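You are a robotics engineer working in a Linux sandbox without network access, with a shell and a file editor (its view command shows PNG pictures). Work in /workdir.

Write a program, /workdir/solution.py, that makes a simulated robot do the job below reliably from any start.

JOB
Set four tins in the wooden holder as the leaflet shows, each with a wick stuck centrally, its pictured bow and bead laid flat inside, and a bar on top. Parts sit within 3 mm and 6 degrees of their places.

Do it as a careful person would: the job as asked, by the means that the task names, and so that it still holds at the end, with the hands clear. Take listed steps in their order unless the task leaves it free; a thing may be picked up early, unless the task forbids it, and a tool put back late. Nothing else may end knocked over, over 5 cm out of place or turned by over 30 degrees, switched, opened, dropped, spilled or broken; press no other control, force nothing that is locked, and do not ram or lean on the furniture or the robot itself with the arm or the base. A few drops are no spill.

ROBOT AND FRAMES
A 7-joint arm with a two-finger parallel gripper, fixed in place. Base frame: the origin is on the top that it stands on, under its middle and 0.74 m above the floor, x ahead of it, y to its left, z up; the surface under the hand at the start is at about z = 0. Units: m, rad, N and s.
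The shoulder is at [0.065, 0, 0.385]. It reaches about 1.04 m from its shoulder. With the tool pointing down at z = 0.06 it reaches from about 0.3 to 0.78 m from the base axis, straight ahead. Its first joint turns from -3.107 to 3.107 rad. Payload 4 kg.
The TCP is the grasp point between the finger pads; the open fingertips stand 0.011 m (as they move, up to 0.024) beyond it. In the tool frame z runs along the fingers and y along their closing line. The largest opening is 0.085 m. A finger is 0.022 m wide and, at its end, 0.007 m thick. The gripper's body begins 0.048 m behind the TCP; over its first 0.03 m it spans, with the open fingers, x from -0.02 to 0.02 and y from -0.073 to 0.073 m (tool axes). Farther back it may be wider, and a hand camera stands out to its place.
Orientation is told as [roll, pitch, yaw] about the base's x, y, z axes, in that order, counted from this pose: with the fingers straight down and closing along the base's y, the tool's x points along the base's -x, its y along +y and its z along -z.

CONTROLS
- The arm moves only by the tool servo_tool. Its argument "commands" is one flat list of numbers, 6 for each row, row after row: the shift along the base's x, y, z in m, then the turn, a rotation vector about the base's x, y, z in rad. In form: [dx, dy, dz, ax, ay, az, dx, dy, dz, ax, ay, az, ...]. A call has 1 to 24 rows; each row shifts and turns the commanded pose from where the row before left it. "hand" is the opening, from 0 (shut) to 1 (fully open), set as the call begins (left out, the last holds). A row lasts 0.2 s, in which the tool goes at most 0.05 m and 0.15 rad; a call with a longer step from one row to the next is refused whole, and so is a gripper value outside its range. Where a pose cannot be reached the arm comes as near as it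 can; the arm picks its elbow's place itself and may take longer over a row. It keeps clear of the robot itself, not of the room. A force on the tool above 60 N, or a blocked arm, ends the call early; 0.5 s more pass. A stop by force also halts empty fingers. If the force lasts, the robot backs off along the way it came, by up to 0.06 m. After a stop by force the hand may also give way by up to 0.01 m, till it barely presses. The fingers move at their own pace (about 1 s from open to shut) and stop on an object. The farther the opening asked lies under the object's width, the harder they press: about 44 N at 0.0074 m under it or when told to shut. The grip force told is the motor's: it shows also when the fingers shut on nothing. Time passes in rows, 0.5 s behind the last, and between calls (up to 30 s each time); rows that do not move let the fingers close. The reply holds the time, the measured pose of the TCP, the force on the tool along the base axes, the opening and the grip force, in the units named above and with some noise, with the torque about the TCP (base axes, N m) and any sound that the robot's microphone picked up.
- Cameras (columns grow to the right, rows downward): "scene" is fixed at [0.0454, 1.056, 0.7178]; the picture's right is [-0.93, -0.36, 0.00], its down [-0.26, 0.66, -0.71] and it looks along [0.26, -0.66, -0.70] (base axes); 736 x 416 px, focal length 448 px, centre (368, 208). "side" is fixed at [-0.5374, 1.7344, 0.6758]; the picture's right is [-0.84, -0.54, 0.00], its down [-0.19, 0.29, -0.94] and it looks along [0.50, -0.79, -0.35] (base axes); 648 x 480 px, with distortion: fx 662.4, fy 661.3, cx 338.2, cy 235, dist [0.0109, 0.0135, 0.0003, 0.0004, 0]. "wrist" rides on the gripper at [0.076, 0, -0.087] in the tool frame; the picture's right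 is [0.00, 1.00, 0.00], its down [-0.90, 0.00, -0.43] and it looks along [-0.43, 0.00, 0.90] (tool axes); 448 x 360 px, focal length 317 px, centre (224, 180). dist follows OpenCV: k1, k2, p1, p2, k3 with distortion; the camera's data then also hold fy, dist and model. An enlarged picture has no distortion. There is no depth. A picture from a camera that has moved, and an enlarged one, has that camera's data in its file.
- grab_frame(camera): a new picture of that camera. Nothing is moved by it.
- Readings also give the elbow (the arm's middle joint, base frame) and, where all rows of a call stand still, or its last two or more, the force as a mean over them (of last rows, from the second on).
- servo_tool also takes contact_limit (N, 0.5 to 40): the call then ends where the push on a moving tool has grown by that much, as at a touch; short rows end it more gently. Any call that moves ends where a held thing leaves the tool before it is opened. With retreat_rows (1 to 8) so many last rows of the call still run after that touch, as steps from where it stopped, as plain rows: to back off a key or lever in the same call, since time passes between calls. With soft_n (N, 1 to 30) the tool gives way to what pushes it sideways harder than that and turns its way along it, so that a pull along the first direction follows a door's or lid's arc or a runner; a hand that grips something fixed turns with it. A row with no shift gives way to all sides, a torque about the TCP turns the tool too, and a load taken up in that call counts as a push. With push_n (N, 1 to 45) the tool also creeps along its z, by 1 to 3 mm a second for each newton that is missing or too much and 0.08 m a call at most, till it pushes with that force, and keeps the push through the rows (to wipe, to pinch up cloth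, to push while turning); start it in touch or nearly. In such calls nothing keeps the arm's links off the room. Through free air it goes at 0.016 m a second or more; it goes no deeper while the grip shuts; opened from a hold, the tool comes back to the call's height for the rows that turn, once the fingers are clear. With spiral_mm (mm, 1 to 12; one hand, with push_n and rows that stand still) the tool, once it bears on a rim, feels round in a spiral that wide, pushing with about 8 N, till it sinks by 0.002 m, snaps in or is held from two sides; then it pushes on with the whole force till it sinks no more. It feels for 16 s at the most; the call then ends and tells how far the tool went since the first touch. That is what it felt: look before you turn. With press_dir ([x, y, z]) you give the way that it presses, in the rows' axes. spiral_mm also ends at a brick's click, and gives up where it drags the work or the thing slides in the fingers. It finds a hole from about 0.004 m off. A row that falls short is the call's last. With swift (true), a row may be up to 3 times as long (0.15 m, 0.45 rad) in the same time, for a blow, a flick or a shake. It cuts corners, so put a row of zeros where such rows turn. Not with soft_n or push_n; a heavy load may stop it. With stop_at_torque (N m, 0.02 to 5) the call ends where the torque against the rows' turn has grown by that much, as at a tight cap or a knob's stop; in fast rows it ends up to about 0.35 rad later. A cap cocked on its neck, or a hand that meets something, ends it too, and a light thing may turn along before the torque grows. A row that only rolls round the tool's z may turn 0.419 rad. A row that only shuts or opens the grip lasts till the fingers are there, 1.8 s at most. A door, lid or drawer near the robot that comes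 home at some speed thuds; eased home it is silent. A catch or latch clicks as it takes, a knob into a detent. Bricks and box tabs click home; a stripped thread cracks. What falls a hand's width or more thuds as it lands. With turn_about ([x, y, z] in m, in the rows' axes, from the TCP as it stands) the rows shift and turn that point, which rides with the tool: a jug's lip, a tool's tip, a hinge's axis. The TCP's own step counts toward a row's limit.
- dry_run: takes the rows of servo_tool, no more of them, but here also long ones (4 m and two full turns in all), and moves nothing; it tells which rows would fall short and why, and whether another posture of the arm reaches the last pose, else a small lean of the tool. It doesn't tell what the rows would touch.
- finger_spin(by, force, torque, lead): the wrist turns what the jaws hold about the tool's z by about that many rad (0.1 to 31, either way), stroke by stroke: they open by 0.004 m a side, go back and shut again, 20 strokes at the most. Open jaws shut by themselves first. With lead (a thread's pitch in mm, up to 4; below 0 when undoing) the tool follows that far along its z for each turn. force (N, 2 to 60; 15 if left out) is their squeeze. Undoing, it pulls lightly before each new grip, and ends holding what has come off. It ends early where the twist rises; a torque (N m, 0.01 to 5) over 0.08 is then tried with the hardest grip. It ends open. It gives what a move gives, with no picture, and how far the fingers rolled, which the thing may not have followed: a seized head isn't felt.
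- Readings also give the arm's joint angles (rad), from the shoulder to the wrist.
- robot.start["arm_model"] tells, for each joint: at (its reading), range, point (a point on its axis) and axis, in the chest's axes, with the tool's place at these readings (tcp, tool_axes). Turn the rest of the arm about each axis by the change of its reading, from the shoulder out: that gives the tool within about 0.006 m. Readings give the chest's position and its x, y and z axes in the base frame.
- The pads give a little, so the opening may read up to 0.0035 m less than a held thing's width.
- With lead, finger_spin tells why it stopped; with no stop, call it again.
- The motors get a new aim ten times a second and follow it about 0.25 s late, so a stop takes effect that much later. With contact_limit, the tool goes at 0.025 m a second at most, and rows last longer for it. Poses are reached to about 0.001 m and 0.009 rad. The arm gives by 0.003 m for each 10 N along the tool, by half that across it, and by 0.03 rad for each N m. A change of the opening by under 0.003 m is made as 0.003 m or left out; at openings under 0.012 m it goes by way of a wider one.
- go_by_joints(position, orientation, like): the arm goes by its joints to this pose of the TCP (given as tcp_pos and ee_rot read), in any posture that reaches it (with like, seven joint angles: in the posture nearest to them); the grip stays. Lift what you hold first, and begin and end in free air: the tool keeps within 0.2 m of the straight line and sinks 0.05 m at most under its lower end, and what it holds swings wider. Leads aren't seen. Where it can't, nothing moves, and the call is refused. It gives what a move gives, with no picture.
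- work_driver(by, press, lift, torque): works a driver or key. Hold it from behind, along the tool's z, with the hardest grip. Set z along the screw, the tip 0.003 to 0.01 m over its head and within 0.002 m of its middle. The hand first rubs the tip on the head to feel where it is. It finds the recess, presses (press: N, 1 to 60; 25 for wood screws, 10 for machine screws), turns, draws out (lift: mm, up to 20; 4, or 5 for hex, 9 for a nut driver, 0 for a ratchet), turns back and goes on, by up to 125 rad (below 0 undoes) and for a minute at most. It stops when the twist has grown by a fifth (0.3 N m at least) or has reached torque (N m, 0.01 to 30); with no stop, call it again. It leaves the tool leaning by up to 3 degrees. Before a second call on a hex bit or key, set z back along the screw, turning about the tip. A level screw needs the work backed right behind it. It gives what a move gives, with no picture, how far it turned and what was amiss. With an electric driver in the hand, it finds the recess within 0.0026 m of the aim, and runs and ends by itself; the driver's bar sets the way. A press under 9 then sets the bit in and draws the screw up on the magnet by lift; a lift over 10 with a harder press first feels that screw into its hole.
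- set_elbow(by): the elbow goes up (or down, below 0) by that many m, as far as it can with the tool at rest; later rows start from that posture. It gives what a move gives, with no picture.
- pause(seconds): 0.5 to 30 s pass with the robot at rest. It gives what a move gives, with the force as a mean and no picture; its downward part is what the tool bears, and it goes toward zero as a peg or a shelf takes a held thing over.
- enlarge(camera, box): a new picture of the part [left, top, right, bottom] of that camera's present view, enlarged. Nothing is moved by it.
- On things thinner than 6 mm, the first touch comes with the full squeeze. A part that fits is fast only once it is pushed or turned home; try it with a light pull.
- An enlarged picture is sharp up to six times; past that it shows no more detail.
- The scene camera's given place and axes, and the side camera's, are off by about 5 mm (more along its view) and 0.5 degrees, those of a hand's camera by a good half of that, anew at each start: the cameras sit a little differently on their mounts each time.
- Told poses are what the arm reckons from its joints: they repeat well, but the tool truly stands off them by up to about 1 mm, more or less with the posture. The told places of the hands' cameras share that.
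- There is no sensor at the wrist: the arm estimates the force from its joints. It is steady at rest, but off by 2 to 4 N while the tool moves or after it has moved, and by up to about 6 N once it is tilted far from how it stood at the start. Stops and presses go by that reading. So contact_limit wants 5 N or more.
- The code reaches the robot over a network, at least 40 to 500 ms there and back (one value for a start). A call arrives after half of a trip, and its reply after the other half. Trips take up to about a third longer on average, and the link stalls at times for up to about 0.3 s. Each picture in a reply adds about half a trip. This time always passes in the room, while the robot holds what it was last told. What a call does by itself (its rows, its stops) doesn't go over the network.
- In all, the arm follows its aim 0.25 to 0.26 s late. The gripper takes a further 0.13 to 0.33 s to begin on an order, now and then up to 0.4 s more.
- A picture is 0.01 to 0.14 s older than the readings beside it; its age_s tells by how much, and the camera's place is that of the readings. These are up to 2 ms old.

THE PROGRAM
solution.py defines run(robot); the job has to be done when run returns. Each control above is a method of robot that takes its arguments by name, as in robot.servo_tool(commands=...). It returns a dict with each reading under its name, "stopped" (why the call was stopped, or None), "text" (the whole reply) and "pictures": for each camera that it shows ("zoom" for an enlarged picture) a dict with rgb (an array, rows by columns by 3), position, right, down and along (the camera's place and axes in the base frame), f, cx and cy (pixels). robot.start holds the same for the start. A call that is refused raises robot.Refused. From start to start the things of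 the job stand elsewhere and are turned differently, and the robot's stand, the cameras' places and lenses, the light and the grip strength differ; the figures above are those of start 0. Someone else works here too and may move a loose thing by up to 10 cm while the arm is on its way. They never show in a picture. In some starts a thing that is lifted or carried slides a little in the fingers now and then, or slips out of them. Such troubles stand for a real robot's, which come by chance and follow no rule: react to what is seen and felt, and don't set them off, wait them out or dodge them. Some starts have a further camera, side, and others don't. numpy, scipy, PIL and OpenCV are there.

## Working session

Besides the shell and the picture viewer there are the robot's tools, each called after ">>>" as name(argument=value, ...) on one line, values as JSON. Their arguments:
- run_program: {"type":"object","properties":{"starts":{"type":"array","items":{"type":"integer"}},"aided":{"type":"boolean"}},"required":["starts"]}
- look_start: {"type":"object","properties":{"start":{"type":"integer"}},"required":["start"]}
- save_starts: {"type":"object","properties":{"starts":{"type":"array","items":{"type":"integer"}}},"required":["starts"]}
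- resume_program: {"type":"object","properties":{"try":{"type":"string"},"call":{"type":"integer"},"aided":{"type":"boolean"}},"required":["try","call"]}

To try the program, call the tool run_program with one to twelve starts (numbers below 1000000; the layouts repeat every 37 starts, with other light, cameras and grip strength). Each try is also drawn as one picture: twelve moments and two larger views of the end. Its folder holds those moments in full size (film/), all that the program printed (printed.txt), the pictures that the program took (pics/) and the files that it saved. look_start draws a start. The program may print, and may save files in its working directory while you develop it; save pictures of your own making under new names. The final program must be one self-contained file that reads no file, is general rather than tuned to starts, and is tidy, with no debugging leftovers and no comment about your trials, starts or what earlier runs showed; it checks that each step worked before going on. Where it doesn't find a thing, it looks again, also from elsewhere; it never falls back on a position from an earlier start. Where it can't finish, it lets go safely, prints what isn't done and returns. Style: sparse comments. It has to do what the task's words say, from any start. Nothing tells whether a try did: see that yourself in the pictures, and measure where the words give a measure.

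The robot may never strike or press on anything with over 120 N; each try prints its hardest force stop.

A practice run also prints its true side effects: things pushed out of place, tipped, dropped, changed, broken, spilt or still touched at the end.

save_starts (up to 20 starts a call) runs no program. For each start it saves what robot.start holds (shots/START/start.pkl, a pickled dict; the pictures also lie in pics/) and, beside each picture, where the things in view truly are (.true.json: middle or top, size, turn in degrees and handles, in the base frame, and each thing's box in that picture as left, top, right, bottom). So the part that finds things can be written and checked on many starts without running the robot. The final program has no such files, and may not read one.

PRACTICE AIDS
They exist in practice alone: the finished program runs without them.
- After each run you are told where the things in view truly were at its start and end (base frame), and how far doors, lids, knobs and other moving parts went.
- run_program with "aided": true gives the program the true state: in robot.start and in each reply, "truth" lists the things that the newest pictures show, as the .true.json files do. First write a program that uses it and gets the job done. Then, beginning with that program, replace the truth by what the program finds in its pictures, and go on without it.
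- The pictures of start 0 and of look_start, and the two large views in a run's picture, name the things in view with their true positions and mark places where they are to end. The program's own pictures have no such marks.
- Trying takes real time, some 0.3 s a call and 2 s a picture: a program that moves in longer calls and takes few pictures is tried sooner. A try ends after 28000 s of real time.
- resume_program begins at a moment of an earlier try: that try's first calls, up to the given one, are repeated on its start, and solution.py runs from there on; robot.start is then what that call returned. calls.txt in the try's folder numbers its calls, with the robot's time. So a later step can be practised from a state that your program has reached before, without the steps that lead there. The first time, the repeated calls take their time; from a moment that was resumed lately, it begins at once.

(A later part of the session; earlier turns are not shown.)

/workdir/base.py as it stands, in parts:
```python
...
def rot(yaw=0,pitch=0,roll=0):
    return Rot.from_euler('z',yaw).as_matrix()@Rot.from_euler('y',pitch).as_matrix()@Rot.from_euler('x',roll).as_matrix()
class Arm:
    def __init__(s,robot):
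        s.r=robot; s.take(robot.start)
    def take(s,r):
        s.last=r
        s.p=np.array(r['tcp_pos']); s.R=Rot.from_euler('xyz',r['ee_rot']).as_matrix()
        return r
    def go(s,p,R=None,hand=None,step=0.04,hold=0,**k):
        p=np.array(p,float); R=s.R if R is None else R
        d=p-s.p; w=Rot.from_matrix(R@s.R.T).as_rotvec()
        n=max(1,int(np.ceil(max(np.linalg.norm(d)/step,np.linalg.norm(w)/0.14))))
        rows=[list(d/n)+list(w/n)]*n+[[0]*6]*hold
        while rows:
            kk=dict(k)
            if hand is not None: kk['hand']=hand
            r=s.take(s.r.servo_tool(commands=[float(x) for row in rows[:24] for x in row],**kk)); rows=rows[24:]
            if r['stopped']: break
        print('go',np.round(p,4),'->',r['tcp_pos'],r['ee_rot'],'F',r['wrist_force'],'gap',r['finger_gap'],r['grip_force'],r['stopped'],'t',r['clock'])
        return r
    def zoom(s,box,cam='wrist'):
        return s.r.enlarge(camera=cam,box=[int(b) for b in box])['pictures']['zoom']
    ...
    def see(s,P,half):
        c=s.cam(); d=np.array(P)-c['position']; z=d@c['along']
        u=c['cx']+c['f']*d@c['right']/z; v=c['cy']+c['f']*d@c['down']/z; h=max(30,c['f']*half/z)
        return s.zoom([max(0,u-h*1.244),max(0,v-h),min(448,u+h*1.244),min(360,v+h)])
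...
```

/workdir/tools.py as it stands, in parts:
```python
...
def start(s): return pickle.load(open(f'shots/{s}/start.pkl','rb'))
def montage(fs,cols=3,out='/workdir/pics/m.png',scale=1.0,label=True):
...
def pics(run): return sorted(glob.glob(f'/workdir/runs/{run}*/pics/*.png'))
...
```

View /workdir/pics/m.png

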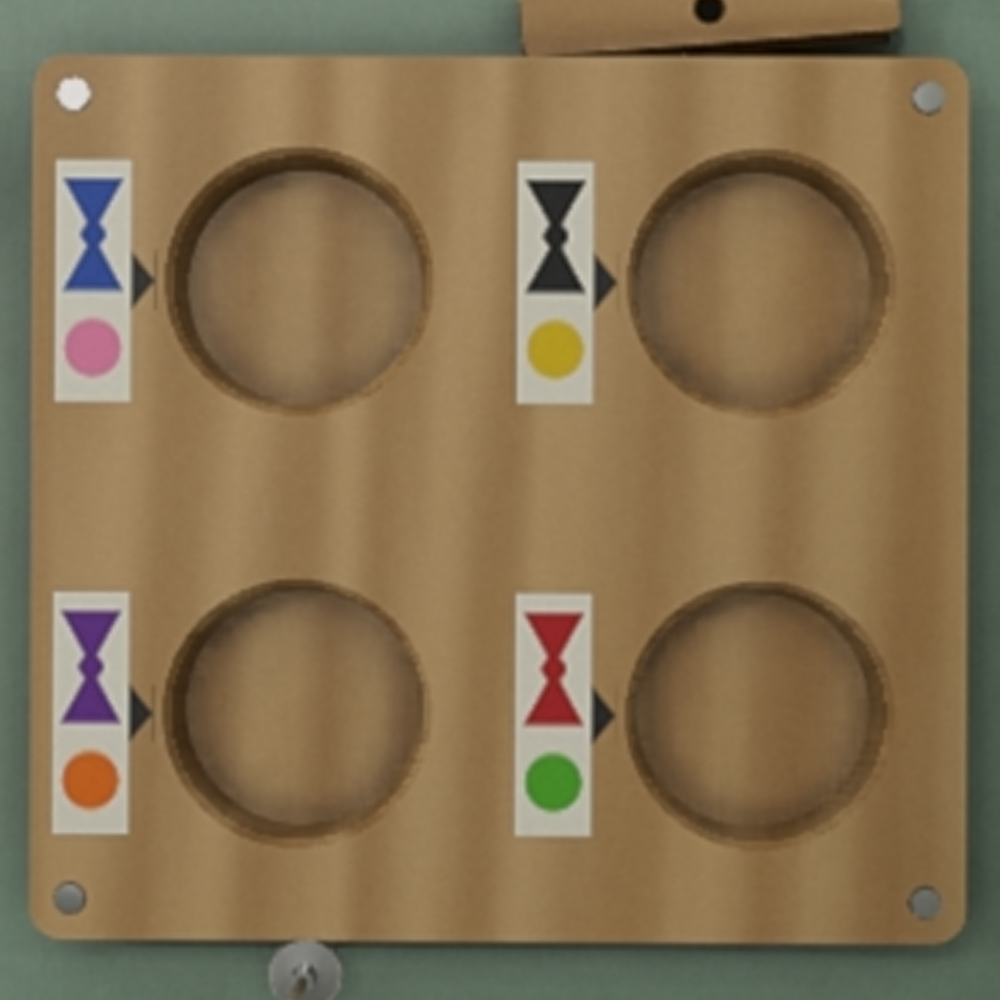

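```bash
cd /workdir && cat >> base.py <<'E'
    def step(s,d,n=1,w=(0,0,0),hold=0,**k):
        r=s.take(s.r.servo_tool(commands=[float(x) for x in (list(np.array(d)/n)+list(np.array(w)/n))*n+[0]*6*hold],**k))
        print('st',np.round(d,4),k,'->',r['tcp_pos'],r['ee_rot'],'F',r['wrist_force'],'gap',r['finger_gap'],r['grip_force'],r['stopped'],'t',r['clock'],[l for l in r['text'].split('\n') if 'sound' in l or 'heard' in l or 'mean' in l])
        return r
    def exact(s,p,R=None,**k):
        s.go(p,R,**k)
        for i in range(3):
            if np.linalg.norm(s.p-p)<0.0004: break
            s.step(np.array(p)-s.p)
    def hand(s,g,n=1): return s.step([0,0,0],n,hand=float(np.clip(g/0.085,0,1)))
    def ext(s,P,cam='side',h=30):
        p=s.r.start['pictures'][cam]; d=np.array(P)-p['position']; u=p['cx']+p['f']*d@p['right']/(d@p['along']); v=p['cy']+p['f']*d@p['down']/(d@p['along'])
        return s.zoom([u-h*1.35,v-h,u+h*1.35,v+h],cam)
    def truth(s,name,near):
        T=s.r.grab_frame(camera='scene')['truth']
        t=min([t for t in T if name in t['name']],key=lambda t:np.linalg.norm(np.array(t['centre'][:2])-near[:2]))
        print('TRUE',t['name'],t['centre'],t['yaw'],t['tilt'],t['foot_top_z'])
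def tip(g): return 0.011+np.sqrt(0.0575**2-(g/2-0.0055)**2)-0.044
E
cat base.py > solution.py; cat >> solution.py <<'E'
def run(robot):
    a=Arm(robot)
    a.go([0.1,0.58,0.05],rot(0),hand=0)
    a.exact([0.1,0.58,0.032])
    a.step([0,0,-0.012],12,contact_limit=5)
    a.step([0,0,0],3)
    for i in range(3): a.step([0,0,0.001],1,hold=2)
    a.go([0.1,0.58,0.08],hand=0.85)
    # tin
    a.exact([0.073,0.474,0.08],rot(-0.4))
    a.exact([0.073,0.474,0.014+tip(0.057)],step=0.02)
    a.hand(0.054); robot.grab_frame(camera='wrist')
    a.go([0.073,0.474,0.10],step=0.02); robot.grab_frame(camera='wrist')
    C=np.array([0.1893,0.4433,0])
    a.exact(C+[0,0,0.10],rot(0))
    a.exact(C+[0,0,0.014+tip(0.057)+0.012],step=0.02)
    a.step([0,0,-0.012],12,contact_limit=5)
    a.step([0,0,0],3)
    a.hand(0.068)
    a.go(C+[0,0,0.12],step=0.02); a.see(C+[0,0,0.02],0.035)
    a.truth('tin',C)
    # wick
    W=np.array([0.37,0.261,0])
    a.go(C+[0,0,0.14]); a.exact(W+[0,0,0.12],hand=0.25)
    zt=0.032+tip(0)
    a.exact(W+[0,0,zt],step=0.02); robot.grab_frame(camera='wrist')
    a.hand(0); a.see(W+[0,0,0.02],0.025)
    a.go(W+[0,0,0.14],step=0.02);  a.see(a.p-[0,0,zt-0.02],0.025)
    a.exact(C+[0,0,0.14])
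    a.exact(C+[0,0,zt+0.013],step=0.02);  a.see(C+[0,0,0.02],0.025)
    a.step([0,0,-0.012],12,contact_limit=5)
    a.step([0,0,0],3); a.see(C+[0,0,0.02],0.025)
    a.truth('tabbed',C)
    for i in range(4): a.step([0,0,-0.001],1,hold=2)
    a.see(C+[0,0,0.02],0.025)
    a.truth('tabbed',C)
    for i in range(7): a.step([0,0,0.002],1,hold=2)
    a.truth('tabbed',C); a.truth('tin',C); a.ext(C)
    a.step([0,0,-0.012],12,contact_limit=5)
    a.hand(0.02)
    a.go(C+[0,0,0.12],step=0.02); a.see(C+[0,0,0.02],0.035)
    a.truth('tabbed',C); a.truth('tin',C)
E
```

```text
(no output)
```

>>> run_program(starts=[0], aided=true)

```text
start 0: the program ran to its end; ended at 100 s after 81 calls; force stops 0; side effects: none; picture: runs/007_start0/film.png
truly, at the start (base frame, m): unwicked tin middle [0.212, 0.672, 0.013], turned -129.0 degrees; tabbed wick middle [0.19, 0.301, 0.027], turned -136.0 degrees; puffy black bow middle [0.251, 0.247, 0.008], turned -80.0 degrees; large yellow bead middle [0.209, 0.201, 0.011], turned -90.0 degrees; wick bar middle [0.468, 0.701, 0.006], turned 145.0 degrees; unwicked tin middle [0.073, 0.474, 0.013], turned 24.0 degrees; tabbed wick middle [0.37, 0.261, 0.027], turned 70.0 degrees; puffy red bow middle [0.167, 0.247, 0.008], turned -105.0 degrees; large green bead middle [0.293, 0.201, 0.011], turned -90.0 degrees; wick bar middle [0.348, 0.554, 0.006], turned -97.0 degrees; unwicked tin middle [0.39, 0.443, 0.013], turned 142.0 degrees; tabbed wick middle [0.391, 0.089, 0.027], turned -164.0 degrees; puffy blue bow middle [0.293, 0.247, 0.008], turned -90.0 degrees; large pink bead middle [0.167, 0.201, 0.011], turned -90.0 degrees; wick bar middle [0.25, 0.568, 0.006], turned 98.0 degrees; unwicked tin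 middle [0.072, 0.671, 0.013], turned -63.0 degrees
truly, at the end (base frame, m): unwicked tin middle [0.212, 0.672, 0.013], turned -129.0 degrees; tabbed wick middle [0.19, 0.301, 0.027], turned -136.0 degrees; puffy black bow middle [0.251, 0.247, 0.008], turned -80.0 degrees; large yellow bead middle [0.209, 0.201, 0.011], turned -90.0 degrees; wick bar middle [0.468, 0.701, 0.006], turned 145.0 degrees; unwicked tin middle [0.189, 0.443, 0.019], turned 46.0 degrees; tabbed wick middle [0.189, 0.444, 0.035], turned 70.0 degrees; puffy red bow middle [0.167, 0.247, 0.008], turned -105.0 degrees; large green bead middle [0.293, 0.201, 0.011], turned -90.0 degrees; wick bar middle [0.348, 0.554, 0.006], turned -97.0 degrees; unwicked tin middle [0.39, 0.443, 0.013], turned 142.0 degrees; tabbed wick middle [0.391, 0.089, 0.027], turned -164.0 degrees; puffy blue bow middle [0.293, 0.247, 0.008], turned -90.0 degrees; large pink bead middle [0.167, 0.201, 0.011], turned -90.0 degrees; wick bar middle [0.25, 0.568, 0.006], turned 98.0 degrees; unwicked tin middle [0.001, 0.699, 0.013], turned -67.0 degrees
9, 0.4436, 0.0646] [-0.004, -0.002, 0.003] F [-1.7, -2.8, 3.4] gap 0.0023 37.5 None t 76.9 ['mean force: [-1.61, -2.89, 3.35]']
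st [ 0.     0.    -0.001] {} -> [0.189, 0.4437, 0.0646] [-0.004, -0.002, 0.003] F [-1.8, -3.5, 5.4] gap 0.0023 37.8 None t 78.4 ['mean force: [-1.78, -3.49, 5.44]']
st [ 0.     0.    -0.001] {} -> [0.189, 0.4438, 0.0646] [-0.004, -0.002, 0.003] F [-1.9, -4.1, 7.6] gap 0.0023 37.5 None t 79.8 ['mean force: [-1.92, -4.1, 7.56]']
TRUE tabbed wick [0.189, 0.444, 0.035] 71.0 0 [0.008, 0.062]
st [0.    0.    0.002] {} -> [0.189, 0.4437, 0.0646] [-0.004, -0.002, 0.003] F [-1.7, -3.0, 3.5] gap 0.0023 38.4 None t 82.2 ['mean force: [-1.63, -3.08, 3.51]']
st [0.    0.    0.002] {} -> [0.189, 0.4437, 0.0646] [-0.002, -0.002, 0.001] F [-1.3, -1.9, -1.0] gap 0.0023 37.6 None t 83.5 ['mean force: [-1.35, -1.82, -0.96]']
st [0.    0.    0.002] {} -> [0.1891, 0.4439, 0.0667] [-0.002, -0.002, 0.001] F [-1.4, -2.2, -2.6] gap 0.0023 37.9 None t 85.0 ['mean force: [-1.43, -2.28, -2.43]']
st [0.    0.    0.002] {} -> [0.189, 0.444, 0.0683] [-0.002, -0.002, 0.001] F [-1.4, -2.4, -2.6] gap 0.0023 37.4 None t 86.5 ['mean force: [-1.37, -2.4, -2.47]']
st [0.    0.    0.002] {} -> [0.1893, 0.4436, 0.0705] [-0.002, -0.002, 0.001] F [-1.8, -2.0, -2.9] gap 0.0023 37.9 None t 87.9 ['mean force: [-1.81, -1.99, -2.84]']
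st [0.    0.    0.002] {} -> [0.189, 0.4435, 0.0727] [-0.002, -0.002, 0.001] F [-1.7, -1.9, -3.3] gap 0.0023 38.4 None t 89.3 ['mean force: [-1.64, -1.87, -3.29]']
st [0.    0.    0.002] {} -> [0.1891, 0.4437, 0.0747] [-0.002, -0.002, 0.001] F [-1.3, -1.5, -3.2] gap 0.0023 37.6 None t 90.7 ['mean force: [-1.35, -1.63, -3.12]']
TRUE tabbed wick [0.189, 0.443, 0.045] 70.0 0 [0.018, 0.072]
TRUE unwicked tin [0.189, 0.443, 0.029] 46.0 0 [0.016, 0.042]
st [ 0.     0.    -0.012] {'contact_limit': 5} -> [0.189, 0.444, 0.0648] [-0.002, -0.002, 0.001] F [-1.9, -1.0, -0.3] gap 0.0023 37.9 stopped in row 12: the force on the tool changed by as much as was asked; the commanded pose now lies on the row's line, as far along as the tool got t 95.5 []
st [0 0 0] {'hand': 0.23529411764705882} -> [0.189, 0.444, 0.0647] [-0.002, -0.002, 0.001] F [-2.0, -1.0, -0.6] gap 0.02 0.1 None t 96.9 ['mean force: [-1.93, -1.01, -0.56]']
go [0.1893 0.4433 0.12  ] -> [0.1897, 0.4432, 0.1199] [0.0, -0.002, 0.001] F [-0.8, 1.7, -0.8] gap 0.02 0.1 None t 98.3
TRUE tabbed wick [0.189, 0.444, 0.035] 70.0 0 [0.008, 0.062]
TRUE unwicked tin [0.189, 0.443, 0.019] 46.0 0 [0.006, 0.032]
```

```bash
cd /workdir && cut -c1-220 runs/007*/printed.txt; python3 -c "
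from tools import *
f=[x for x in pics('007')[3:] if 'scene' not in x]
montage(f,4,scale=0.8)"
```

```text
go [0.1  0.58 0.05] -> [0.1008, 0.5804, 0.0497] [-0.005, 0.0, 0.0] F [-1.5, 0.7, -2.4] gap 0.0 34.3 None t 2.2
go [0.1   0.58  0.032] -> [0.0999, 0.5804, 0.0322] [-0.004, 0.0, 0.0] F [-2.3, -0.2, 0.2] gap 0.0 34.3 None t 3.4
st [ 0.0001 -0.0004 -0.0002] {} -> [0.0998, 0.5801, 0.0319] [-0.004, 0.0, 0.0] F [-2.4, -0.1, 0.6] gap 0.0 34.1 None t 4.5 []
st [ 0.     0.    -0.012] {'contact_limit': 5} -> [0.0997, 0.5793, 0.0239] [-0.004, 0.0, 0.0] F [-1.7, 0.0, 1.7] gap 0.0 33.9 stopped in row 11: the force on the tool changed by as much as was asked; the commanded pose n
st [0 0 0] {} -> [0.0997, 0.5795, 0.0239] [-0.004, 0.0, 0.0] F [-1.8, 0.2, 1.4] gap 0.0 34.3 None t 9.0 ['mean force: [-1.78, 0.12, 1.42]']
st [0.    0.    0.001] {} -> [0.0997, 0.5794, 0.0248] [-0.004, 0.0, 0.0] F [-1.8, -0.2, 0.7] gap 0.0 33.7 None t 10.5 ['mean force: [-1.84, -0.21, 0.78]']
st [0.    0.    0.001] {} -> [0.0999, 0.5797, 0.0257] [-0.004, 0.0, 0.0] F [-1.6, -0.5, 0.7] gap 0.0 34.3 None t 11.9 ['mean force: [-1.58, -0.48, 0.62]']
st [0.    0.    0.001] {} -> [0.0995, 0.5796, 0.027] [-0.004, 0.0, 0.0] F [-1.7, -0.3, 0.7] gap 0.0 34.0 None t 13.3 ['mean force: [-1.71, -0.33, 0.69]']
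go [0.1  0.58 0.08] -> [0.1002, 0.5788, 0.0795] [0.0, 0.0, 0.0] F [-1.4, 0.8, 0.2] gap 0.0445 0.0 None t 14.6
go [0.073 0.474 0.08 ] -> [0.0729, 0.474, 0.0806] [0.004, 0.002, -0.403] F [-1.1, -1.6, 0.2] gap 0.0724 0.1 None t 16.0
st [ 0.0001  0.     -0.0006] {} -> [0.0729, 0.4745, 0.0803] [-0.002, 0.002, -0.4] F [-1.4, -1.3, 0.1] gap 0.0724 0.0 None t 17.1 []
st [ 0.0001 -0.0005 -0.0003] {} -> [0.0729, 0.4746, 0.079] [0.0, 0.002, -0.4] F [-1.6, -1.7, 0.5] gap 0.0724 0.1 None t 18.1 []
st [ 0.0001 -0.0006  0.001 ] {} -> [0.0732, 0.4733, 0.0802] [0.0, 0.002, -0.4] F [-2.4, -2.0, -0.1] gap 0.0724 0.1 None t 19.1 []
go [0.073  0.474  0.0337] -> [0.0734, 0.4745, 0.0337] [-0.002, 0.002, -0.4] F [-0.3, -0.2, -1.5] gap 0.0724 0.0 None t 20.6
st [-0.0004 -0.0005 -0.    ] {} -> [0.0721, 0.4741, 0.034] [0.0, 0.002, -0.4] F [-0.2, -0.1, -1.7] gap 0.0724 0.1 None t 21.6 []
st [ 0.0009 -0.0001 -0.0003] {} -> [0.0733, 0.4746, 0.0341] [0.0, 0.002, -0.4] F [-0.6, 0.0, -1.8] gap 0.0724 0.0 None t 22.6 []
st [-0.0003 -0.0006 -0.0004] {} -> [0.0737, 0.4732, 0.0329] [0.0, 0.002, -0.4] F [-0.7, 0.2, -1.2] gap 0.0724 0.2 None t 23.6 []
st [0 0 0] {'hand': 0.6352941176470588} -> [0.0737, 0.4733, 0.0332] [-0.002, 0.002, -0.4] F [-0.7, 0.2, -0.6] gap 0.0572 8.9 None t 25.1 ['mean force: [-0.72, 0.15, -0.95]']
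go [0.073 0.474 0.1  ] -> [0.0723, 0.4733, 0.1002] [0.0, 0.002, -0.4] F [-0.6, -0.6, -2.2] gap 0.0572 9.1 None t 27.2
go [0.1893 0.4433 0.1   ] -> [0.189, 0.4438, 0.0998] [0.002, 0.0, -0.003] F [-1.9, 1.1, 0.6] gap 0.0572 9.1 None t 29.3
st [ 0.0003 -0.0005  0.0002] {} -> [0.189, 0.4442, 0.0999] [0.0, -0.002, 0.003] F [-2.3, 1.0, 0.4] gap 0.0572 8.5 None t 30.3 []
st [ 0.0003 -0.0009  0.0001] {} -> [0.1897, 0.4425, 0.1008] [0.0, -0.002, 0.003] F [-2.4, 1.1, 0.0] gap 0.0572 8.8 None t 31.3 []
st [-0.0004  0.0008 -0.0008] {} -> [0.189, 0.4436, 0.0995] [0.0, -0.002, 0.003] F [-2.4, 1.3, 0.3] gap 0.0572 8.7 None t 32.4 []
go [0.1893 0.4433 0.0457] -> [0.1898, 0.4429, 0.0459] [0.0, -0.002, 0.003] F [-0.2, 1.4, 0.8] gap 0.0572 9.0 None t 33.8
st [-0.0005  0.0004 -0.0002] {} -> [0.1892, 0.4442, 0.0455] [0.0, -0.002, 0.003] F [-0.2, 0.8, 0.2] gap 0.0572 8.7 None t 34.8 []
st [ 0.0001 -0.0009  0.0002] {} -> [0.1899, 0.4427, 0.0459] [0.0, -0.002, 0.003] F [-0.8, 0.7, 0.1] gap 0.0572 8.7 None t 35.8 []
st [-0.0006  0.0006 -0.0002] {} -> [0.188, 0.4434, 0.0459] [0.0, -0.002, 0.003] F [0.3, 0.9, 0.2] gap 0.0572 8.5 None t 36.9 []
st [ 0.     0.    -0.012] {'contact_limit': 5} -> [0.1895, 0.4432, 0.0392] [0.0, -0.002, 0.003] F [0.2, 0.6, 2.0] gap 0.0572 8.7 stopped in row 9: the force on the tool changed by as much as was asked; the commanded pose
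st [0 0 0] {} -> [0.1892, 0.443, 0.0395] [0.002, -0.003, 0.002] F [1.5, 1.1, 2.0] gap 0.0572 9.1 None t 41.0 ['mean force: [1.08, 1.09, 1.87]']
st [0 0 0] {'hand': 0.8} -> [0.1885, 0.4428, 0.0395] [0.002, -0.003, 0.002] F [-0.9, 0.7, 1.1] gap 0.0684 0.1 None t 42.8 ['mean force: [-0.13, 0.8, 1.49]']
go [0.1893 0.4433 0.12  ] -> [0.1898, 0.4438, 0.12] [0.002, -0.003, 0.002] F [-2.1, -0.2, -1.9] gap 0.0684 0.1 None t 44.6
TRUE unwicked tin [0.189, 0.443, 0.019] 46.0 0 [0.006, 0.032]
go [0.1893 0.4433 0.14  ] -> [0.1893, 0.4431, 0.1399] [0.002, -0.003, 0.002] F [-1.0, 0.2, -2.7] gap 0.0684 0.0 None t 46.6
go [0.37  0.261 0.12 ] -> [0.3697, 0.261, 0.12] [-0.002, 0.004, 0.003] F [0.0, -0.6, -0.6] gap 0.0212 0.2 None t 49.0
go [0.37   0.261  0.0562] -> [0.3703, 0.2614, 0.0563] [-0.003, 0.0, 0.002] F [-1.7, -0.5, -0.3] gap 0.0212 0.1 None t 50.6
st [-0.0003 -0.0004 -0.0001] {} -> [0.3695, 0.261, 0.0567] [-0.002, -0.002, 0.003] F [-1.1, -0.4, -0.7] gap 0.0212 0.0 None t 51.6 []
st [ 0.0005  0.     -0.0005] {} -> [0.3705, 0.2612, 0.0555] [-0.002, -0.002, 0.002] F [-1.8, 0.3, 0.0] gap 0.0212 0.0 None t 52.6 []
st [-0.0005 -0.0002  0.0007] {} -> [0.3695, 0.2609, 0.0567] [-0.002, -0.003, 0.001] F [-1.7, 0.5, -0.8] gap 0.0212 0.0 None t 53.7 []
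st [0 0 0] {'hand': 0.0} -> [0.3694, 0.2608, 0.0565] [-0.002, -0.002, 0.001] F [-1.6, 0.4, -0.9] gap 0.0023 37.9 None t 56.0 ['mean force: [-1.6, 0.44, -0.91]']
go [0.37  0.261 0.14 ] -> [0.3697, 0.261, 0.14] [-0.002, -0.002, 0.001] F [-1.2, -0.3, -1.2] gap 0.0023 37.6 None t 58.3
go [0.1893 0.4433 0.14  ] -> [0.1898, 0.4428, 0.1397] [-0.004, -0.003, 0.001] F [0.6, -2.3, 0.1] gap 0.0023 37.8 None t 61.0
st [-0.0005  0.0005  0.0003] {} -> [0.1896, 0.443, 0.1399] [-0.002, -0.002, 0.001] F [0.8, -2.2, 0.2] gap 0.0023 37.9 None t 62.0 []
st [-0.0003  0.0003  0.0001] {} -> [0.1893, 0.4439, 0.141] [-0.002, -0.002, 0.003] F [0.7, -2.0, -0.4] gap 0.0023 37.3 None t 63.0 []
st [ 0.     -0.0006 -0.001 ] {} -> [0.1886, 0.4429, 0.1396] [-0.002, -0.002, 0.003] F [0.3, -0.7, 0.5] gap 0.0023 37.7 None t 64.0 []
go [0.1893 0.4433 0.0692] -> [0.1898, 0.443, 0.0687] [-0.002, -0.002, 0.001] F [-1.4, -1.5, 0.0] gap 0.0023 38.1 None t 65.6
st [-0.0005  0.0003  0.0005] {} -> [0.1892, 0.4441, 0.0693] [-0.002, -0.002, 0.003] F [-1.7, -1.6, -0.6] gap 0.0023 38.2 None t 66.6 []
st [ 0.0001 -0.0008 -0.0001] {} -> [0.1896, 0.4426, 0.0691] [-0.002, -0.002, 0.001] F [-1.6, -1.2, -0.6] gap 0.0023 37.4 None t 67.7 []
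st [-0.0003  0.0007  0.0001] {} -> [0.1892, 0.4439, 0.0693] [-0.002, -0.002, 0.003] F [-1.3, -2.0, -0.8] gap 0.0023 37.6 None t 68.7 []
st [ 0.     0.    -0.012] {'contact_limit': 5} -> [0.189, 0.4434, 0.0646] [-0.002, -0.002, 0.001] F [-1.2, -1.6, -0.9] gap 0.0023 38.5 stopped in row 9: the force on the tool changed by as much as was asked; the commande
st [0 0 0] {} -> [0.189, 0.4435, 0.0646] [-0.002, -0.002, 0.001] F [-1.3, -1.7, -1.1] gap 0.0023 37.7 None t 73.1 ['mean force: [-1.21, -1.76, -1.03]']
TRUE tabbed wick [0.189, 0.444, 0.035] 71.0 0 [0.008, 0.062]
st [ 0.     0.    -0.001] {} -> [0.189, 0.4436, 0.0646] [-0.002, -0.002, 0.003] F [-1.5, -2.2, 1.3] gap 0.0023 37.8 None t 75.5 ['mean force: [-1.46, -2.3, 1.21]']
st [ 0.     0.    -0.001] {} -> [0.189, 0.4436, 0.0646] [-0.004, -0.002, 0.003] F [-1.7, -2.8, 3.4] gap 0.0023 37.5 None t 76.9 ['mean force: [-1.61, -2.89, 3.35]']
st [ 0.     0.    -0.001] {} -> [0.189, 0.4437, 0.0646] [-0.004, -0.002, 0.003] F [-1.8, -3.5, 5.4] gap 0.0023 37.8 None t 78.4 ['mean force: [-1.78, -3.49, 5.44]']
st [ 0.     0.    -0.001] {} -> [0.189, 0.4438, 0.0646] [-0.004, -0.002, 0.003] F [-1.9, -4.1, 7.6] gap 0.0023 37.5 None t 79.8 ['mean force: [-1.92, -4.1, 7.56]']
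TRUE tabbed wick [0.189, 0.444, 0.035] 71.0 0 [0.008, 0.062]
st [0.    0.    0.002] {} -> [0.189, 0.4437, 0.0646] [-0.004, -0.002, 0.003] F [-1.7, -3.0, 3.5] gap 0.0023 38.4 None t 82.2 ['mean force: [-1.63, -3.08, 3.51]']
st [0.    0.    0.002] {} -> [0.189, 0.4437, 0.0646] [-0.002, -0.002, 0.001] F [-1.3, -1.9, -1.0] gap 0.0023 37.6 None t 83.5 ['mean force: [-1.35, -1.82, -0.96]']
st [0.    0.    0.002] {} -> [0.1891, 0.4439, 0.0667] [-0.002, -0.002, 0.001] F [-1.4, -2.2, -2.6] gap 0.0023 37.9 None t 85.0 ['mean force: [-1.43, -2.28, -2.43]']
st [0.    0.    0.002] {} -> [0.189, 0.444, 0.0683] [-0.002, -0.002, 0.001] F [-1.4, -2.4, -2.6] gap 0.0023 37.4 None t 86.5 ['mean force: [-1.37, -2.4, -2.47]']
st [0.    0.    0.002] {} -> [0.1893, 0.4436, 0.0705] [-0.002, -0.002, 0.001] F [-1.8, -2.0, -2.9] gap 0.0023 37.9 None t 87.9 ['mean force: [-1.81, -1.99, -2.84]']
st [0.    0.    0.002] {} -> [0.189, 0.4435, 0.0727] [-0.002, -0.002, 0.001] F [-1.7, -1.9, -3.3] gap 0.0023 38.4 None t 89.3 ['mean force: [-1.64, -1.87, -3.29]']
st [0.    0.    0.002] {} -> [0.1891, 0.4437, 0.0747] [-0.002, -0.002, 0.001] F [-1.3, -1.5, -3.2] gap 0.0023 37.6 None t 90.7 ['mean force: [-1.35, -1.63, -3.12]']
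TRUE tabbed wick [0.189, 0.443, 0.045] 70.0 0 [0.018, 0.072]
TRUE unwicked tin [0.189, 0.443, 0.029] 46.0 0 [0.016, 0.042]
st [ 0.     0.    -0.012] {'contact_limit': 5} -> [0.189, 0.444, 0.0648] [-0.002, -0.002, 0.001] F [-1.9, -1.0, -0.3] gap 0.0023 37.9 stopped in row 12: the force on the tool changed by as much as was asked; the commande
st [0 0 0] {'hand': 0.23529411764705882} -> [0.189, 0.444, 0.0647] [-0.002, -0.002, 0.001] F [-2.0, -1.0, -0.6] gap 0.02 0.1 None t 96.9 ['mean force: [-1.93, -1.01, -0.56]']
go [0.1893 0.4433 0.12  ] -> [0.1897, 0.4432, 0.1199] [0.0, -0.002, 0.001] F [-0.8, 1.7, -0.8] gap 0.02 0.1 None t 98.3
TRUE tabbed wick [0.189, 0.444, 0.035] 70.0 0 [0.008, 0.062]
TRUE unwicked tin [0.189, 0.443, 0.019] 46.0 0 [0.006, 0.032]
```

View /workdir/pics/m.png

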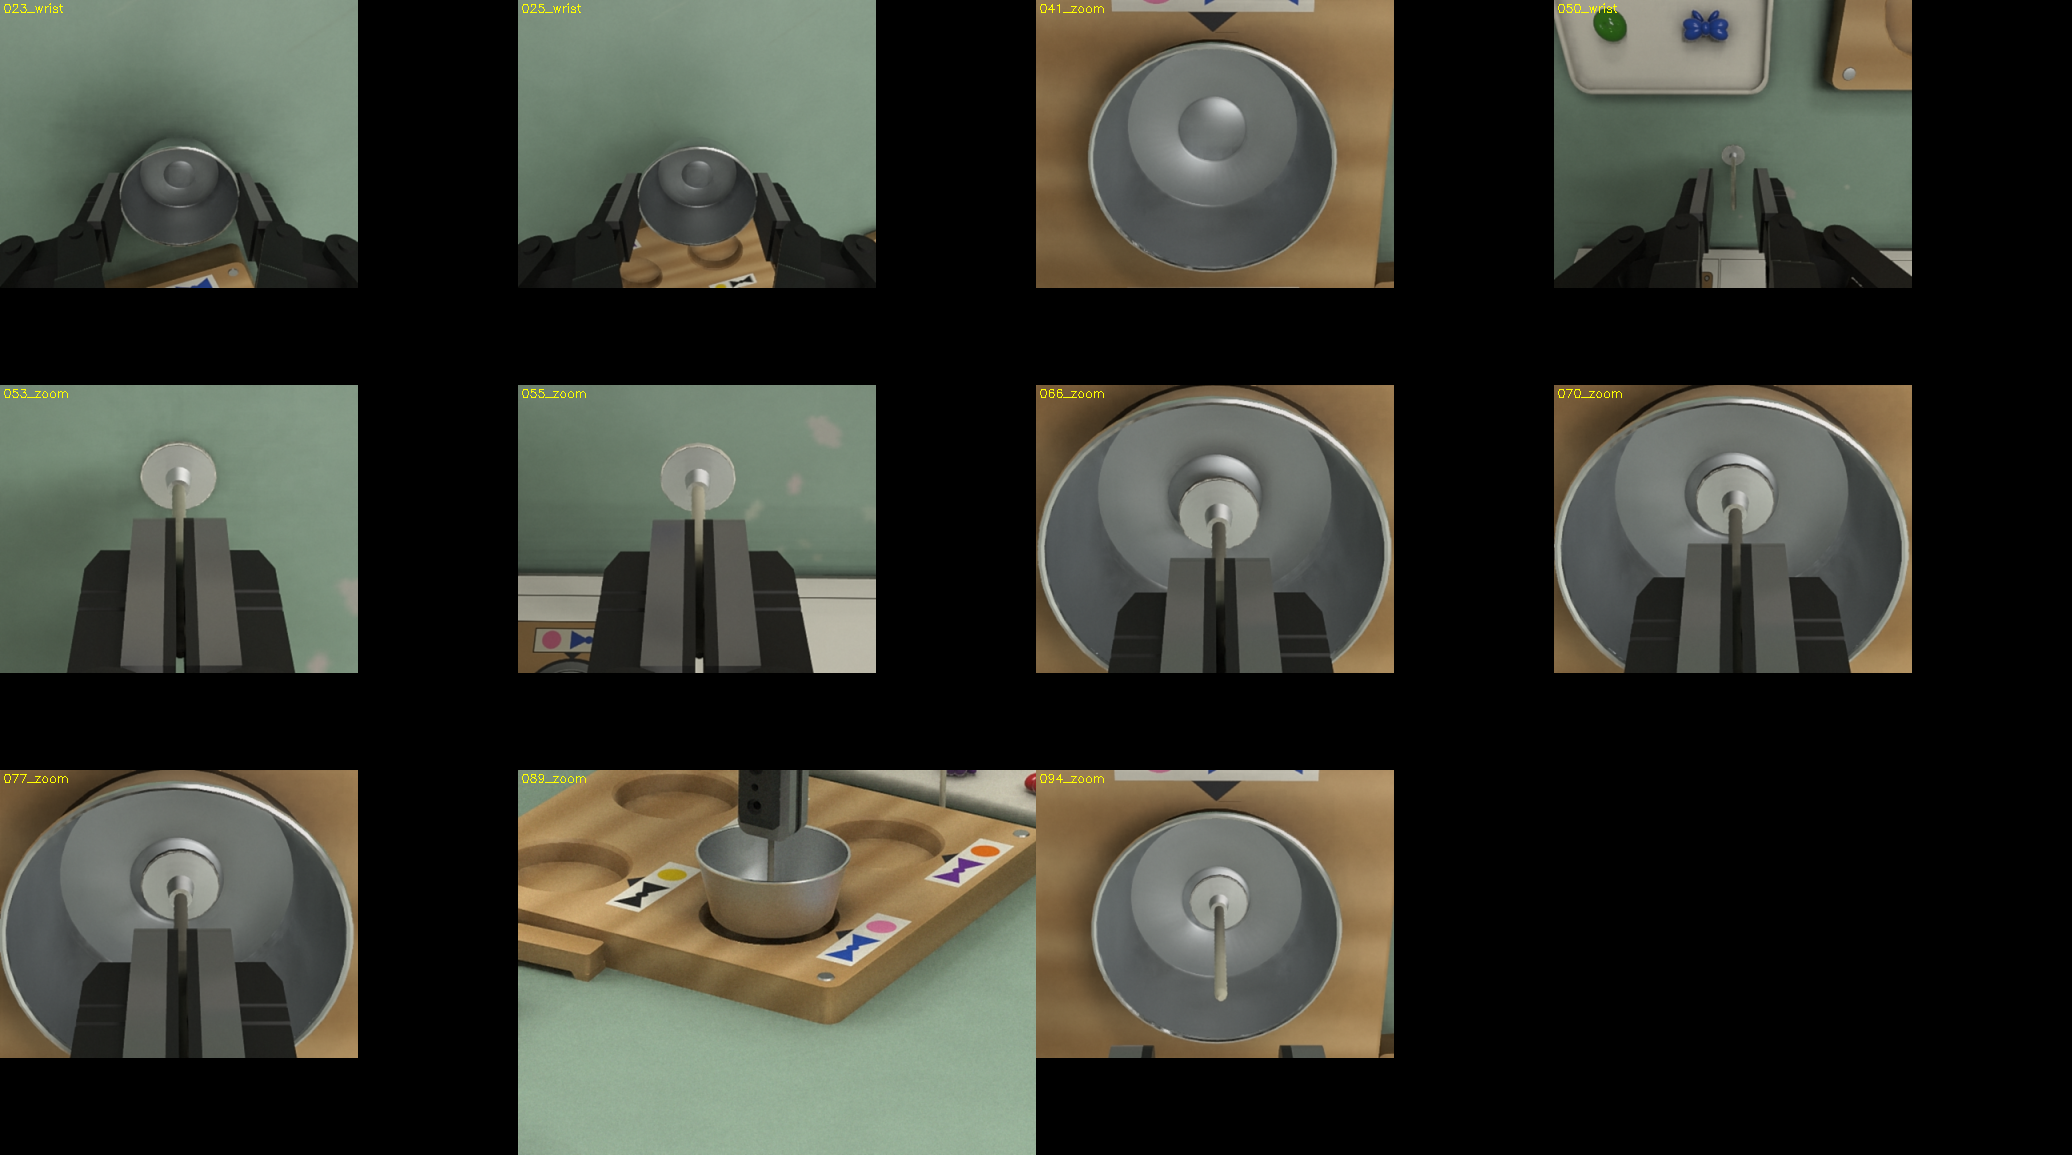

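```bash
cd /workdir && python3 - <<'E'
s=open('base.py').read()
s=s.replace("        print('go',","        if s.v: print('go',").replace("        print('st',","        if s.v: print('st',").replace("class Arm:\n","class Arm:\n    v=False\n    def say(s,t): r=s.last; print(t,r['tcp_pos'],r['ee_rot'],r['wrist_force'],r['finger_gap'],r['grip_force'],(r['stopped'] or '')[:20])\n")
s=s.replace("<0.0004: break\n            s.step(np.array(p)-s.p)","<0.0006: break\n            s.step(0.6*(np.array(p)-s.p))")
s=s.replace("s.r=robot; s.take(robot.start)","s.r=robot; s.take(robot.servo_tool(commands=[0]*6))")
open('base.py','w').write(s)
E
cat base.py > solution.py; cat >> solution.py <<'E'
def run(robot):
    a=Arm(robot)
    C=np.array([0.1893,0.4433,0])
    for g,dx in [(0.023,0),(0.023,0.003),(0.026,0.003),(0.023,0.005),(0.015,0.005)]:
        a.exact(C+[dx,0,0.065],rot(0),hand=g/0.085,hold=2)
        a.step([0,0,-0.036],12,contact_limit=5); a.say(f'probe {g} {dx} tip above floor {a.p[2]-tip(g)-0.008:.4f}')
        a.go(C+[dx,0,0.065])
    a.go(C+[0,0,0.12])
    B=np.array([0.293+0.0013,0.247,0])
    a.exact(B+[-0.008,0,0.12],hand=0.033/0.085)
    a.exact(B+[-0.008,0,0.006+tip(0.023)],step=0.02); a.see(B+[0,0,0.008],0.02)
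    a.hand(0.019); a.say('grip'); a.see(B+[0,0,0.008],0.02); a.truth('blue',B)
    a.go(B+[-0.008,0,0.12],step=0.02); a.truth('blue',B); a.see(a.p+[0.008,0,-0.022],0.02)
    a.exact(C+[0.0026,0,0.12]); a.exact(C+[0.0026,0,0.065],step=0.02)
    a.step([0,0,-0.034],12,contact_limit=5); a.say('down'); a.truth('blue',C); a.see(C+[0,0,0.015],0.025)
    a.step([0,0,0.001]); a.hand(0.025); a.say('open'); a.truth('blue',C)
    a.go(C+[0.0026,0,0.12],step=0.02); a.truth('blue',C); a.see(C+[0,0,0.015],0.025); a.truth('tin',C)
E
```

```text
(no output)
```

>>> resume_program(try="007_start0", call=81, aided=true)

```text
start 0: the program ran to its end; ended at 165 s after 49 calls; force stops 0; side effects: wt bow2 is still touched; wt tin1 is still touched; picture: runs/008_start0/film.png
truly, at the start (base frame, m): unwicked tin middle [0.212, 0.672, 0.013], turned -129.0 degrees; tabbed wick middle [0.19, 0.301, 0.027], turned -136.0 degrees; puffy black bow middle [0.251, 0.247, 0.008], turned -80.0 degrees; large yellow bead middle [0.209, 0.201, 0.011], turned -90.0 degrees; wick bar middle [0.468, 0.701, 0.006], turned 145.0 degrees; unwicked tin middle [0.073, 0.474, 0.013], turned 24.0 degrees; tabbed wick middle [0.37, 0.261, 0.027], turned 70.0 degrees; puffy red bow middle [0.167, 0.247, 0.008], turned -105.0 degrees; large green bead middle [0.293, 0.201, 0.011], turned -90.0 degrees; wick bar middle [0.348, 0.554, 0.006], turned -97.0 degrees; unwicked tin middle [0.39, 0.443, 0.013], turned 142.0 degrees; tabbed wick middle [0.391, 0.089, 0.027], turned -164.0 degrees; puffy blue bow middle [0.293, 0.247, 0.008], turned -90.0 degrees; large pink bead middle [0.167, 0.201, 0.011], turned -90.0 degrees; wick bar middle [0.25, 0.568, 0.006], turned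 98.0 degrees; unwicked tin middle [0.072, 0.671, 0.013], turned -63.0 degrees
truly, at the end (base frame, m): unwicked tin middle [0.212, 0.672, 0.013], turned -129.0 degrees; tabbed wick middle [0.19, 0.301, 0.027], turned -136.0 degrees; puffy black bow middle [0.251, 0.247, 0.008], turned -80.0 degrees; large yellow bead middle [0.209, 0.201, 0.011], turned -90.0 degrees; wick bar middle [0.468, 0.701, 0.006], turned 145.0 degrees; unwicked tin middle [0.19, 0.443, 0.098], turned 45.0 degrees; tabbed wick middle [0.19, 0.444, 0.114], turned 70.0 degrees; puffy red bow middle [0.167, 0.247, 0.008], turned -105.0 degrees; large green bead middle [0.293, 0.201, 0.011], turned -90.0 degrees; wick bar middle [0.348, 0.554, 0.006], turned -97.0 degrees; unwicked tin middle [0.39, 0.443, 0.013], turned 142.0 degrees; tabbed wick middle [0.391, 0.089, 0.027], turned -164.0 degrees; puffy blue bow middle [0.199, 0.443, 0.098], turned -90.0 degrees; large pink bead middle [0.167, 0.201, 0.011], turned -90.0 degrees; wick bar middle [0.25, 0.568, 0.006], turned 98.0 degrees; unwicked tin middle [0.001, 0.699, 0.013], turned -67.0 degrees
probe 0.023 0 tip above floor 0.0054 [0.1894, 0.4439, 0.0376] [-0.002, -0.002, 0.002] [-1.6, 1.1, 0.3] 0.0223 0.0 stopped in row 11: t
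probe 0.023 0.003 tip above floor 0.0062 [0.1911, 0.4435, 0.0384] [-0.002, 0.0, -0.005] [-2.2, -0.3, -1.4] 0.0223 0.0 stopped in row 11: t
probe 0.026 0.003 tip above floor 0.0046 [0.1908, 0.4436, 0.0366] [0.002, 0.006, -0.005] [-2.0, -0.1, -1.2] 0.0265 0.0 stopped in row 11: t
probe 0.023 0.005 tip above floor 0.0122 [0.1935, 0.4433, 0.0444] [-0.002, 0.002, -0.004] [-2.2, -0.5, 0.0] 0.0216 0.0 stopped in row 9: th
probe 0.015 0.005 tip above floor 0.0001 [0.1943, 0.4435, 0.0326] [-0.002, 0.002, 0.003] [-0.9, -1.3, 0.2] 0.0148 0.1 stopped in row 12: t
grip [0.2862, 0.2464, 0.0303] [-0.001, 0.002, 0.003] [-1.7, 1.8, 0.3] 0.0229 16.7 
TRUE puffy blue bow [0.293, 0.246, 0.008] -90.0 0 [0.004, 0.012]
TRUE puffy blue bow [0.293, 0.247, 0.098] -90.0 0 [0.094, 0.102]
down [0.1922, 0.4439, 0.0418] [0.002, -0.002, 0.004] [-1.6, 0.4, 1.4] 0.0229 16.8 stopped in row 11: t
TRUE puffy blue bow [0.199, 0.444, 0.02] -90.0 0 [0.015, 0.024]
open [0.1923, 0.4434, 0.0432] [0.002, -0.002, 0.004] [-0.9, 0.9, 0.9] 0.0229 0.0 
TRUE puffy blue bow [0.199, 0.444, 0.021] -90.0 0 [0.017, 0.025]
TRUE puffy blue bow [0.199, 0.443, 0.098] -90.0 0 [0.094, 0.102]
TRUE unwicked tin [0.19, 0.443, 0.098] 45.0 0 [0.084, 0.111]
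```

```bash
cd /workdir && cat >> base.py <<'E'
PK=[np.array(p+[0]) for p in ([0.1893,0.4433],[0.2815,0.4433],[0.2815,0.3572],[0.1893,0.3572])]
def true(robot,name,near):
    T=robot.grab_frame(camera='scene')['truth']
    return min([t for t in T if name in t['name']],key=lambda t:np.linalg.norm(np.array(t['centre'][:2])-near[:2]))
E
cat base.py > solution.py; cat >> solution.py <<'E'
def run(robot):
    a=Arm(robot)
    for T,C in zip([[0.073,0.474],[0.39,0.443],[0.212,0.672]],PK):
        a.go(T+[0.11],rot(0),hand=0.85)
        T=true(robot,'tin',T)['centre'][:2]
        a.go(T+[0.11]); a.exact(T+[0.014+tip(0.057)],step=0.02)
        a.hand(0.054); a.go(T+[0.11],step=0.02)
        a.go(C+[0,0,0.11],rot(0)); a.exact(C+[0,0,0.014+tip(0.057)+0.012],step=0.02)
        a.step([0,0,-0.012],6,contact_limit=5); a.hand(0.066); a.go(C+[0,0,0.11],step=0.02)
    for W,C in zip([[0.37,0.261],[0.19,0.301],[0.391,0.089]],PK):
        a.go(np.r_[a.p[:2],0.15]); a.go(W+[0.15],rot(0),hand=0.25)
        zt=0.032+tip(0)
        a.exact(W+[zt],step=0.02); a.hand(0); a.go(W+[0.15],step=0.02)
        a.go(C+[0,0,0.15],rot(0)); a.exact(C+[0,0,zt+0.013],step=0.02)
        a.step([0,0,-0.012],6,contact_limit=10); a.say('wick'); a.hand(0.02); a.go(C+[0,0,0.12],step=0.02)
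E
```

```text
(no output)
```

>>> run_program(starts=[0], aided=true)

```text
start 0: the program ran to its end; ended at 129 s after 83 calls; force stops 0; side effects: none; picture: runs/009_start0/film.png
truly, at the start (base frame, m): unwicked tin middle [0.212, 0.672, 0.013], turned -129.0 degrees; tabbed wick middle [0.19, 0.301, 0.027], turned -136.0 degrees; puffy black bow middle [0.251, 0.247, 0.008], turned -80.0 degrees; large yellow bead middle [0.209, 0.201, 0.011], turned -90.0 degrees; wick bar middle [0.468, 0.701, 0.006], turned 145.0 degrees; unwicked tin middle [0.073, 0.474, 0.013], turned 24.0 degrees; tabbed wick middle [0.37, 0.261, 0.027], turned 70.0 degrees; puffy red bow middle [0.167, 0.247, 0.008], turned -105.0 degrees; large green bead middle [0.293, 0.201, 0.011], turned -90.0 degrees; wick bar middle [0.348, 0.554, 0.006], turned -97.0 degrees; unwicked tin middle [0.39, 0.443, 0.013], turned 142.0 degrees; tabbed wick middle [0.391, 0.089, 0.027], turned -164.0 degrees; puffy blue bow middle [0.293, 0.247, 0.008], turned -90.0 degrees; large pink bead middle [0.167, 0.201, 0.011], turned -90.0 degrees; wick bar middle [0.25, 0.568, 0.006], turned 98.0 degrees; unwicked tin middle [0.072, 0.671, 0.013], turned -63.0 degrees
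truly, at the end (base frame, m): unwicked tin middle [0.281, 0.357, 0.019], turned -130.0 degrees; tabbed wick middle [0.282, 0.443, 0.035], turned -136.0 degrees; puffy black bow middle [0.251, 0.247, 0.008], turned -80.0 degrees; large yellow bead middle [0.209, 0.201, 0.011], turned -90.0 degrees; wick bar middle [0.468, 0.701, 0.006], turned 145.0 degrees; unwicked tin middle [0.189, 0.444, 0.019], turned 23.0 degrees; tabbed wick middle [0.189, 0.443, 0.035], turned 70.0 degrees; puffy red bow middle [0.167, 0.247, 0.008], turned -105.0 degrees; large green bead middle [0.293, 0.201, 0.011], turned -90.0 degrees; wick bar middle [0.348, 0.554, 0.006], turned -97.0 degrees; unwicked tin middle [0.282, 0.444, 0.019], turned 141.0 degrees; tabbed wick middle [0.282, 0.358, 0.035], turned -142.0 degrees; puffy blue bow middle [0.293, 0.247, 0.008], turned -90.0 degrees; large pink bead middle [0.167, 0.201, 0.011], turned -90.0 degrees; wick bar middle [0.25, 0.568, 0.006], turned 98.0 degrees; unwicked tin middle [0.072, 0.671, 0.013], turned -63.0 degrees
wick [0.1892, 0.4432, 0.0642] [0.003, 0.004, 0.0] [-1.4, 0.3, 0.8] 0.0023 37.9 stopped in row 6: th
wick [0.2816, 0.4431, 0.0645] [-0.002, -0.004, 0.001] [-2.7, -1.1, 0.6] 0.0023 38.3 stopped in row 6: th
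wick [0.2821, 0.3571, 0.0646] [0.004, 0.001, -0.002] [-2.1, 0.4, -0.8] 0.0023 37.3 stopped in row 6: th
```

```bash
cd /workdir && cat base.py > solution.py; cat >> solution.py <<'E'
def run(robot):
    a=Arm(robot)
    for (name,B,yaw,th,e),C in zip([('blue',[0.293,0.247],0,0.26,-0.0005),('black',[0.251,0.247],10,0.26,0.0015),('red',[0.167,0.247],-15,0,0.0004)],PK):
        Rp=rot(np.radians(yaw),th); Rq=rot(0,th); ex=rot(np.radians(yaw))[:,0]
        K=np.array([0.011,0,-tip(0.023)])
        G=np.r_[B,0.0055]+ex*(0.0013+e)-Rp@K
        a.go(np.r_[a.p[:2],0.11]); a.go(np.r_[G[:2],0.11],Rp,hand=0.032/0.085)
        a.exact(G,step=0.02)
        a.hand(0.019); a.say(name+' grip'); a.see(np.r_[B,0.008],0.02); a.truth(name,np.array(B))
        a.go(np.r_[G[:2],0.11],step=0.02)
        Q=C+[0.0106+e,0,0.0095]-Rq@K
        a.go(np.r_[Q[:2],0.11],Rq); a.exact(Q+[0,0,0.018],step=0.02)
        a.step([0,0,-0.02],10,contact_limit=5); a.say('down drop %.4f'%(a.p[2]-Q[2])); a.truth(name,C); a.truth('tin',C)
        a.step([0,0,0.003]); a.say('drop %.4f'%(a.p[2]-Q[2])); a.hand(0.0245); a.say('open'); a.truth(name,C); a.see(C+[0,0,0.015],0.025)
        a.go(a.p+[0,0,0.07],step=0.02); a.truth(name,C); a.see(C+[0,0,0.015],0.025)
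E
```

```text
(no output)
```

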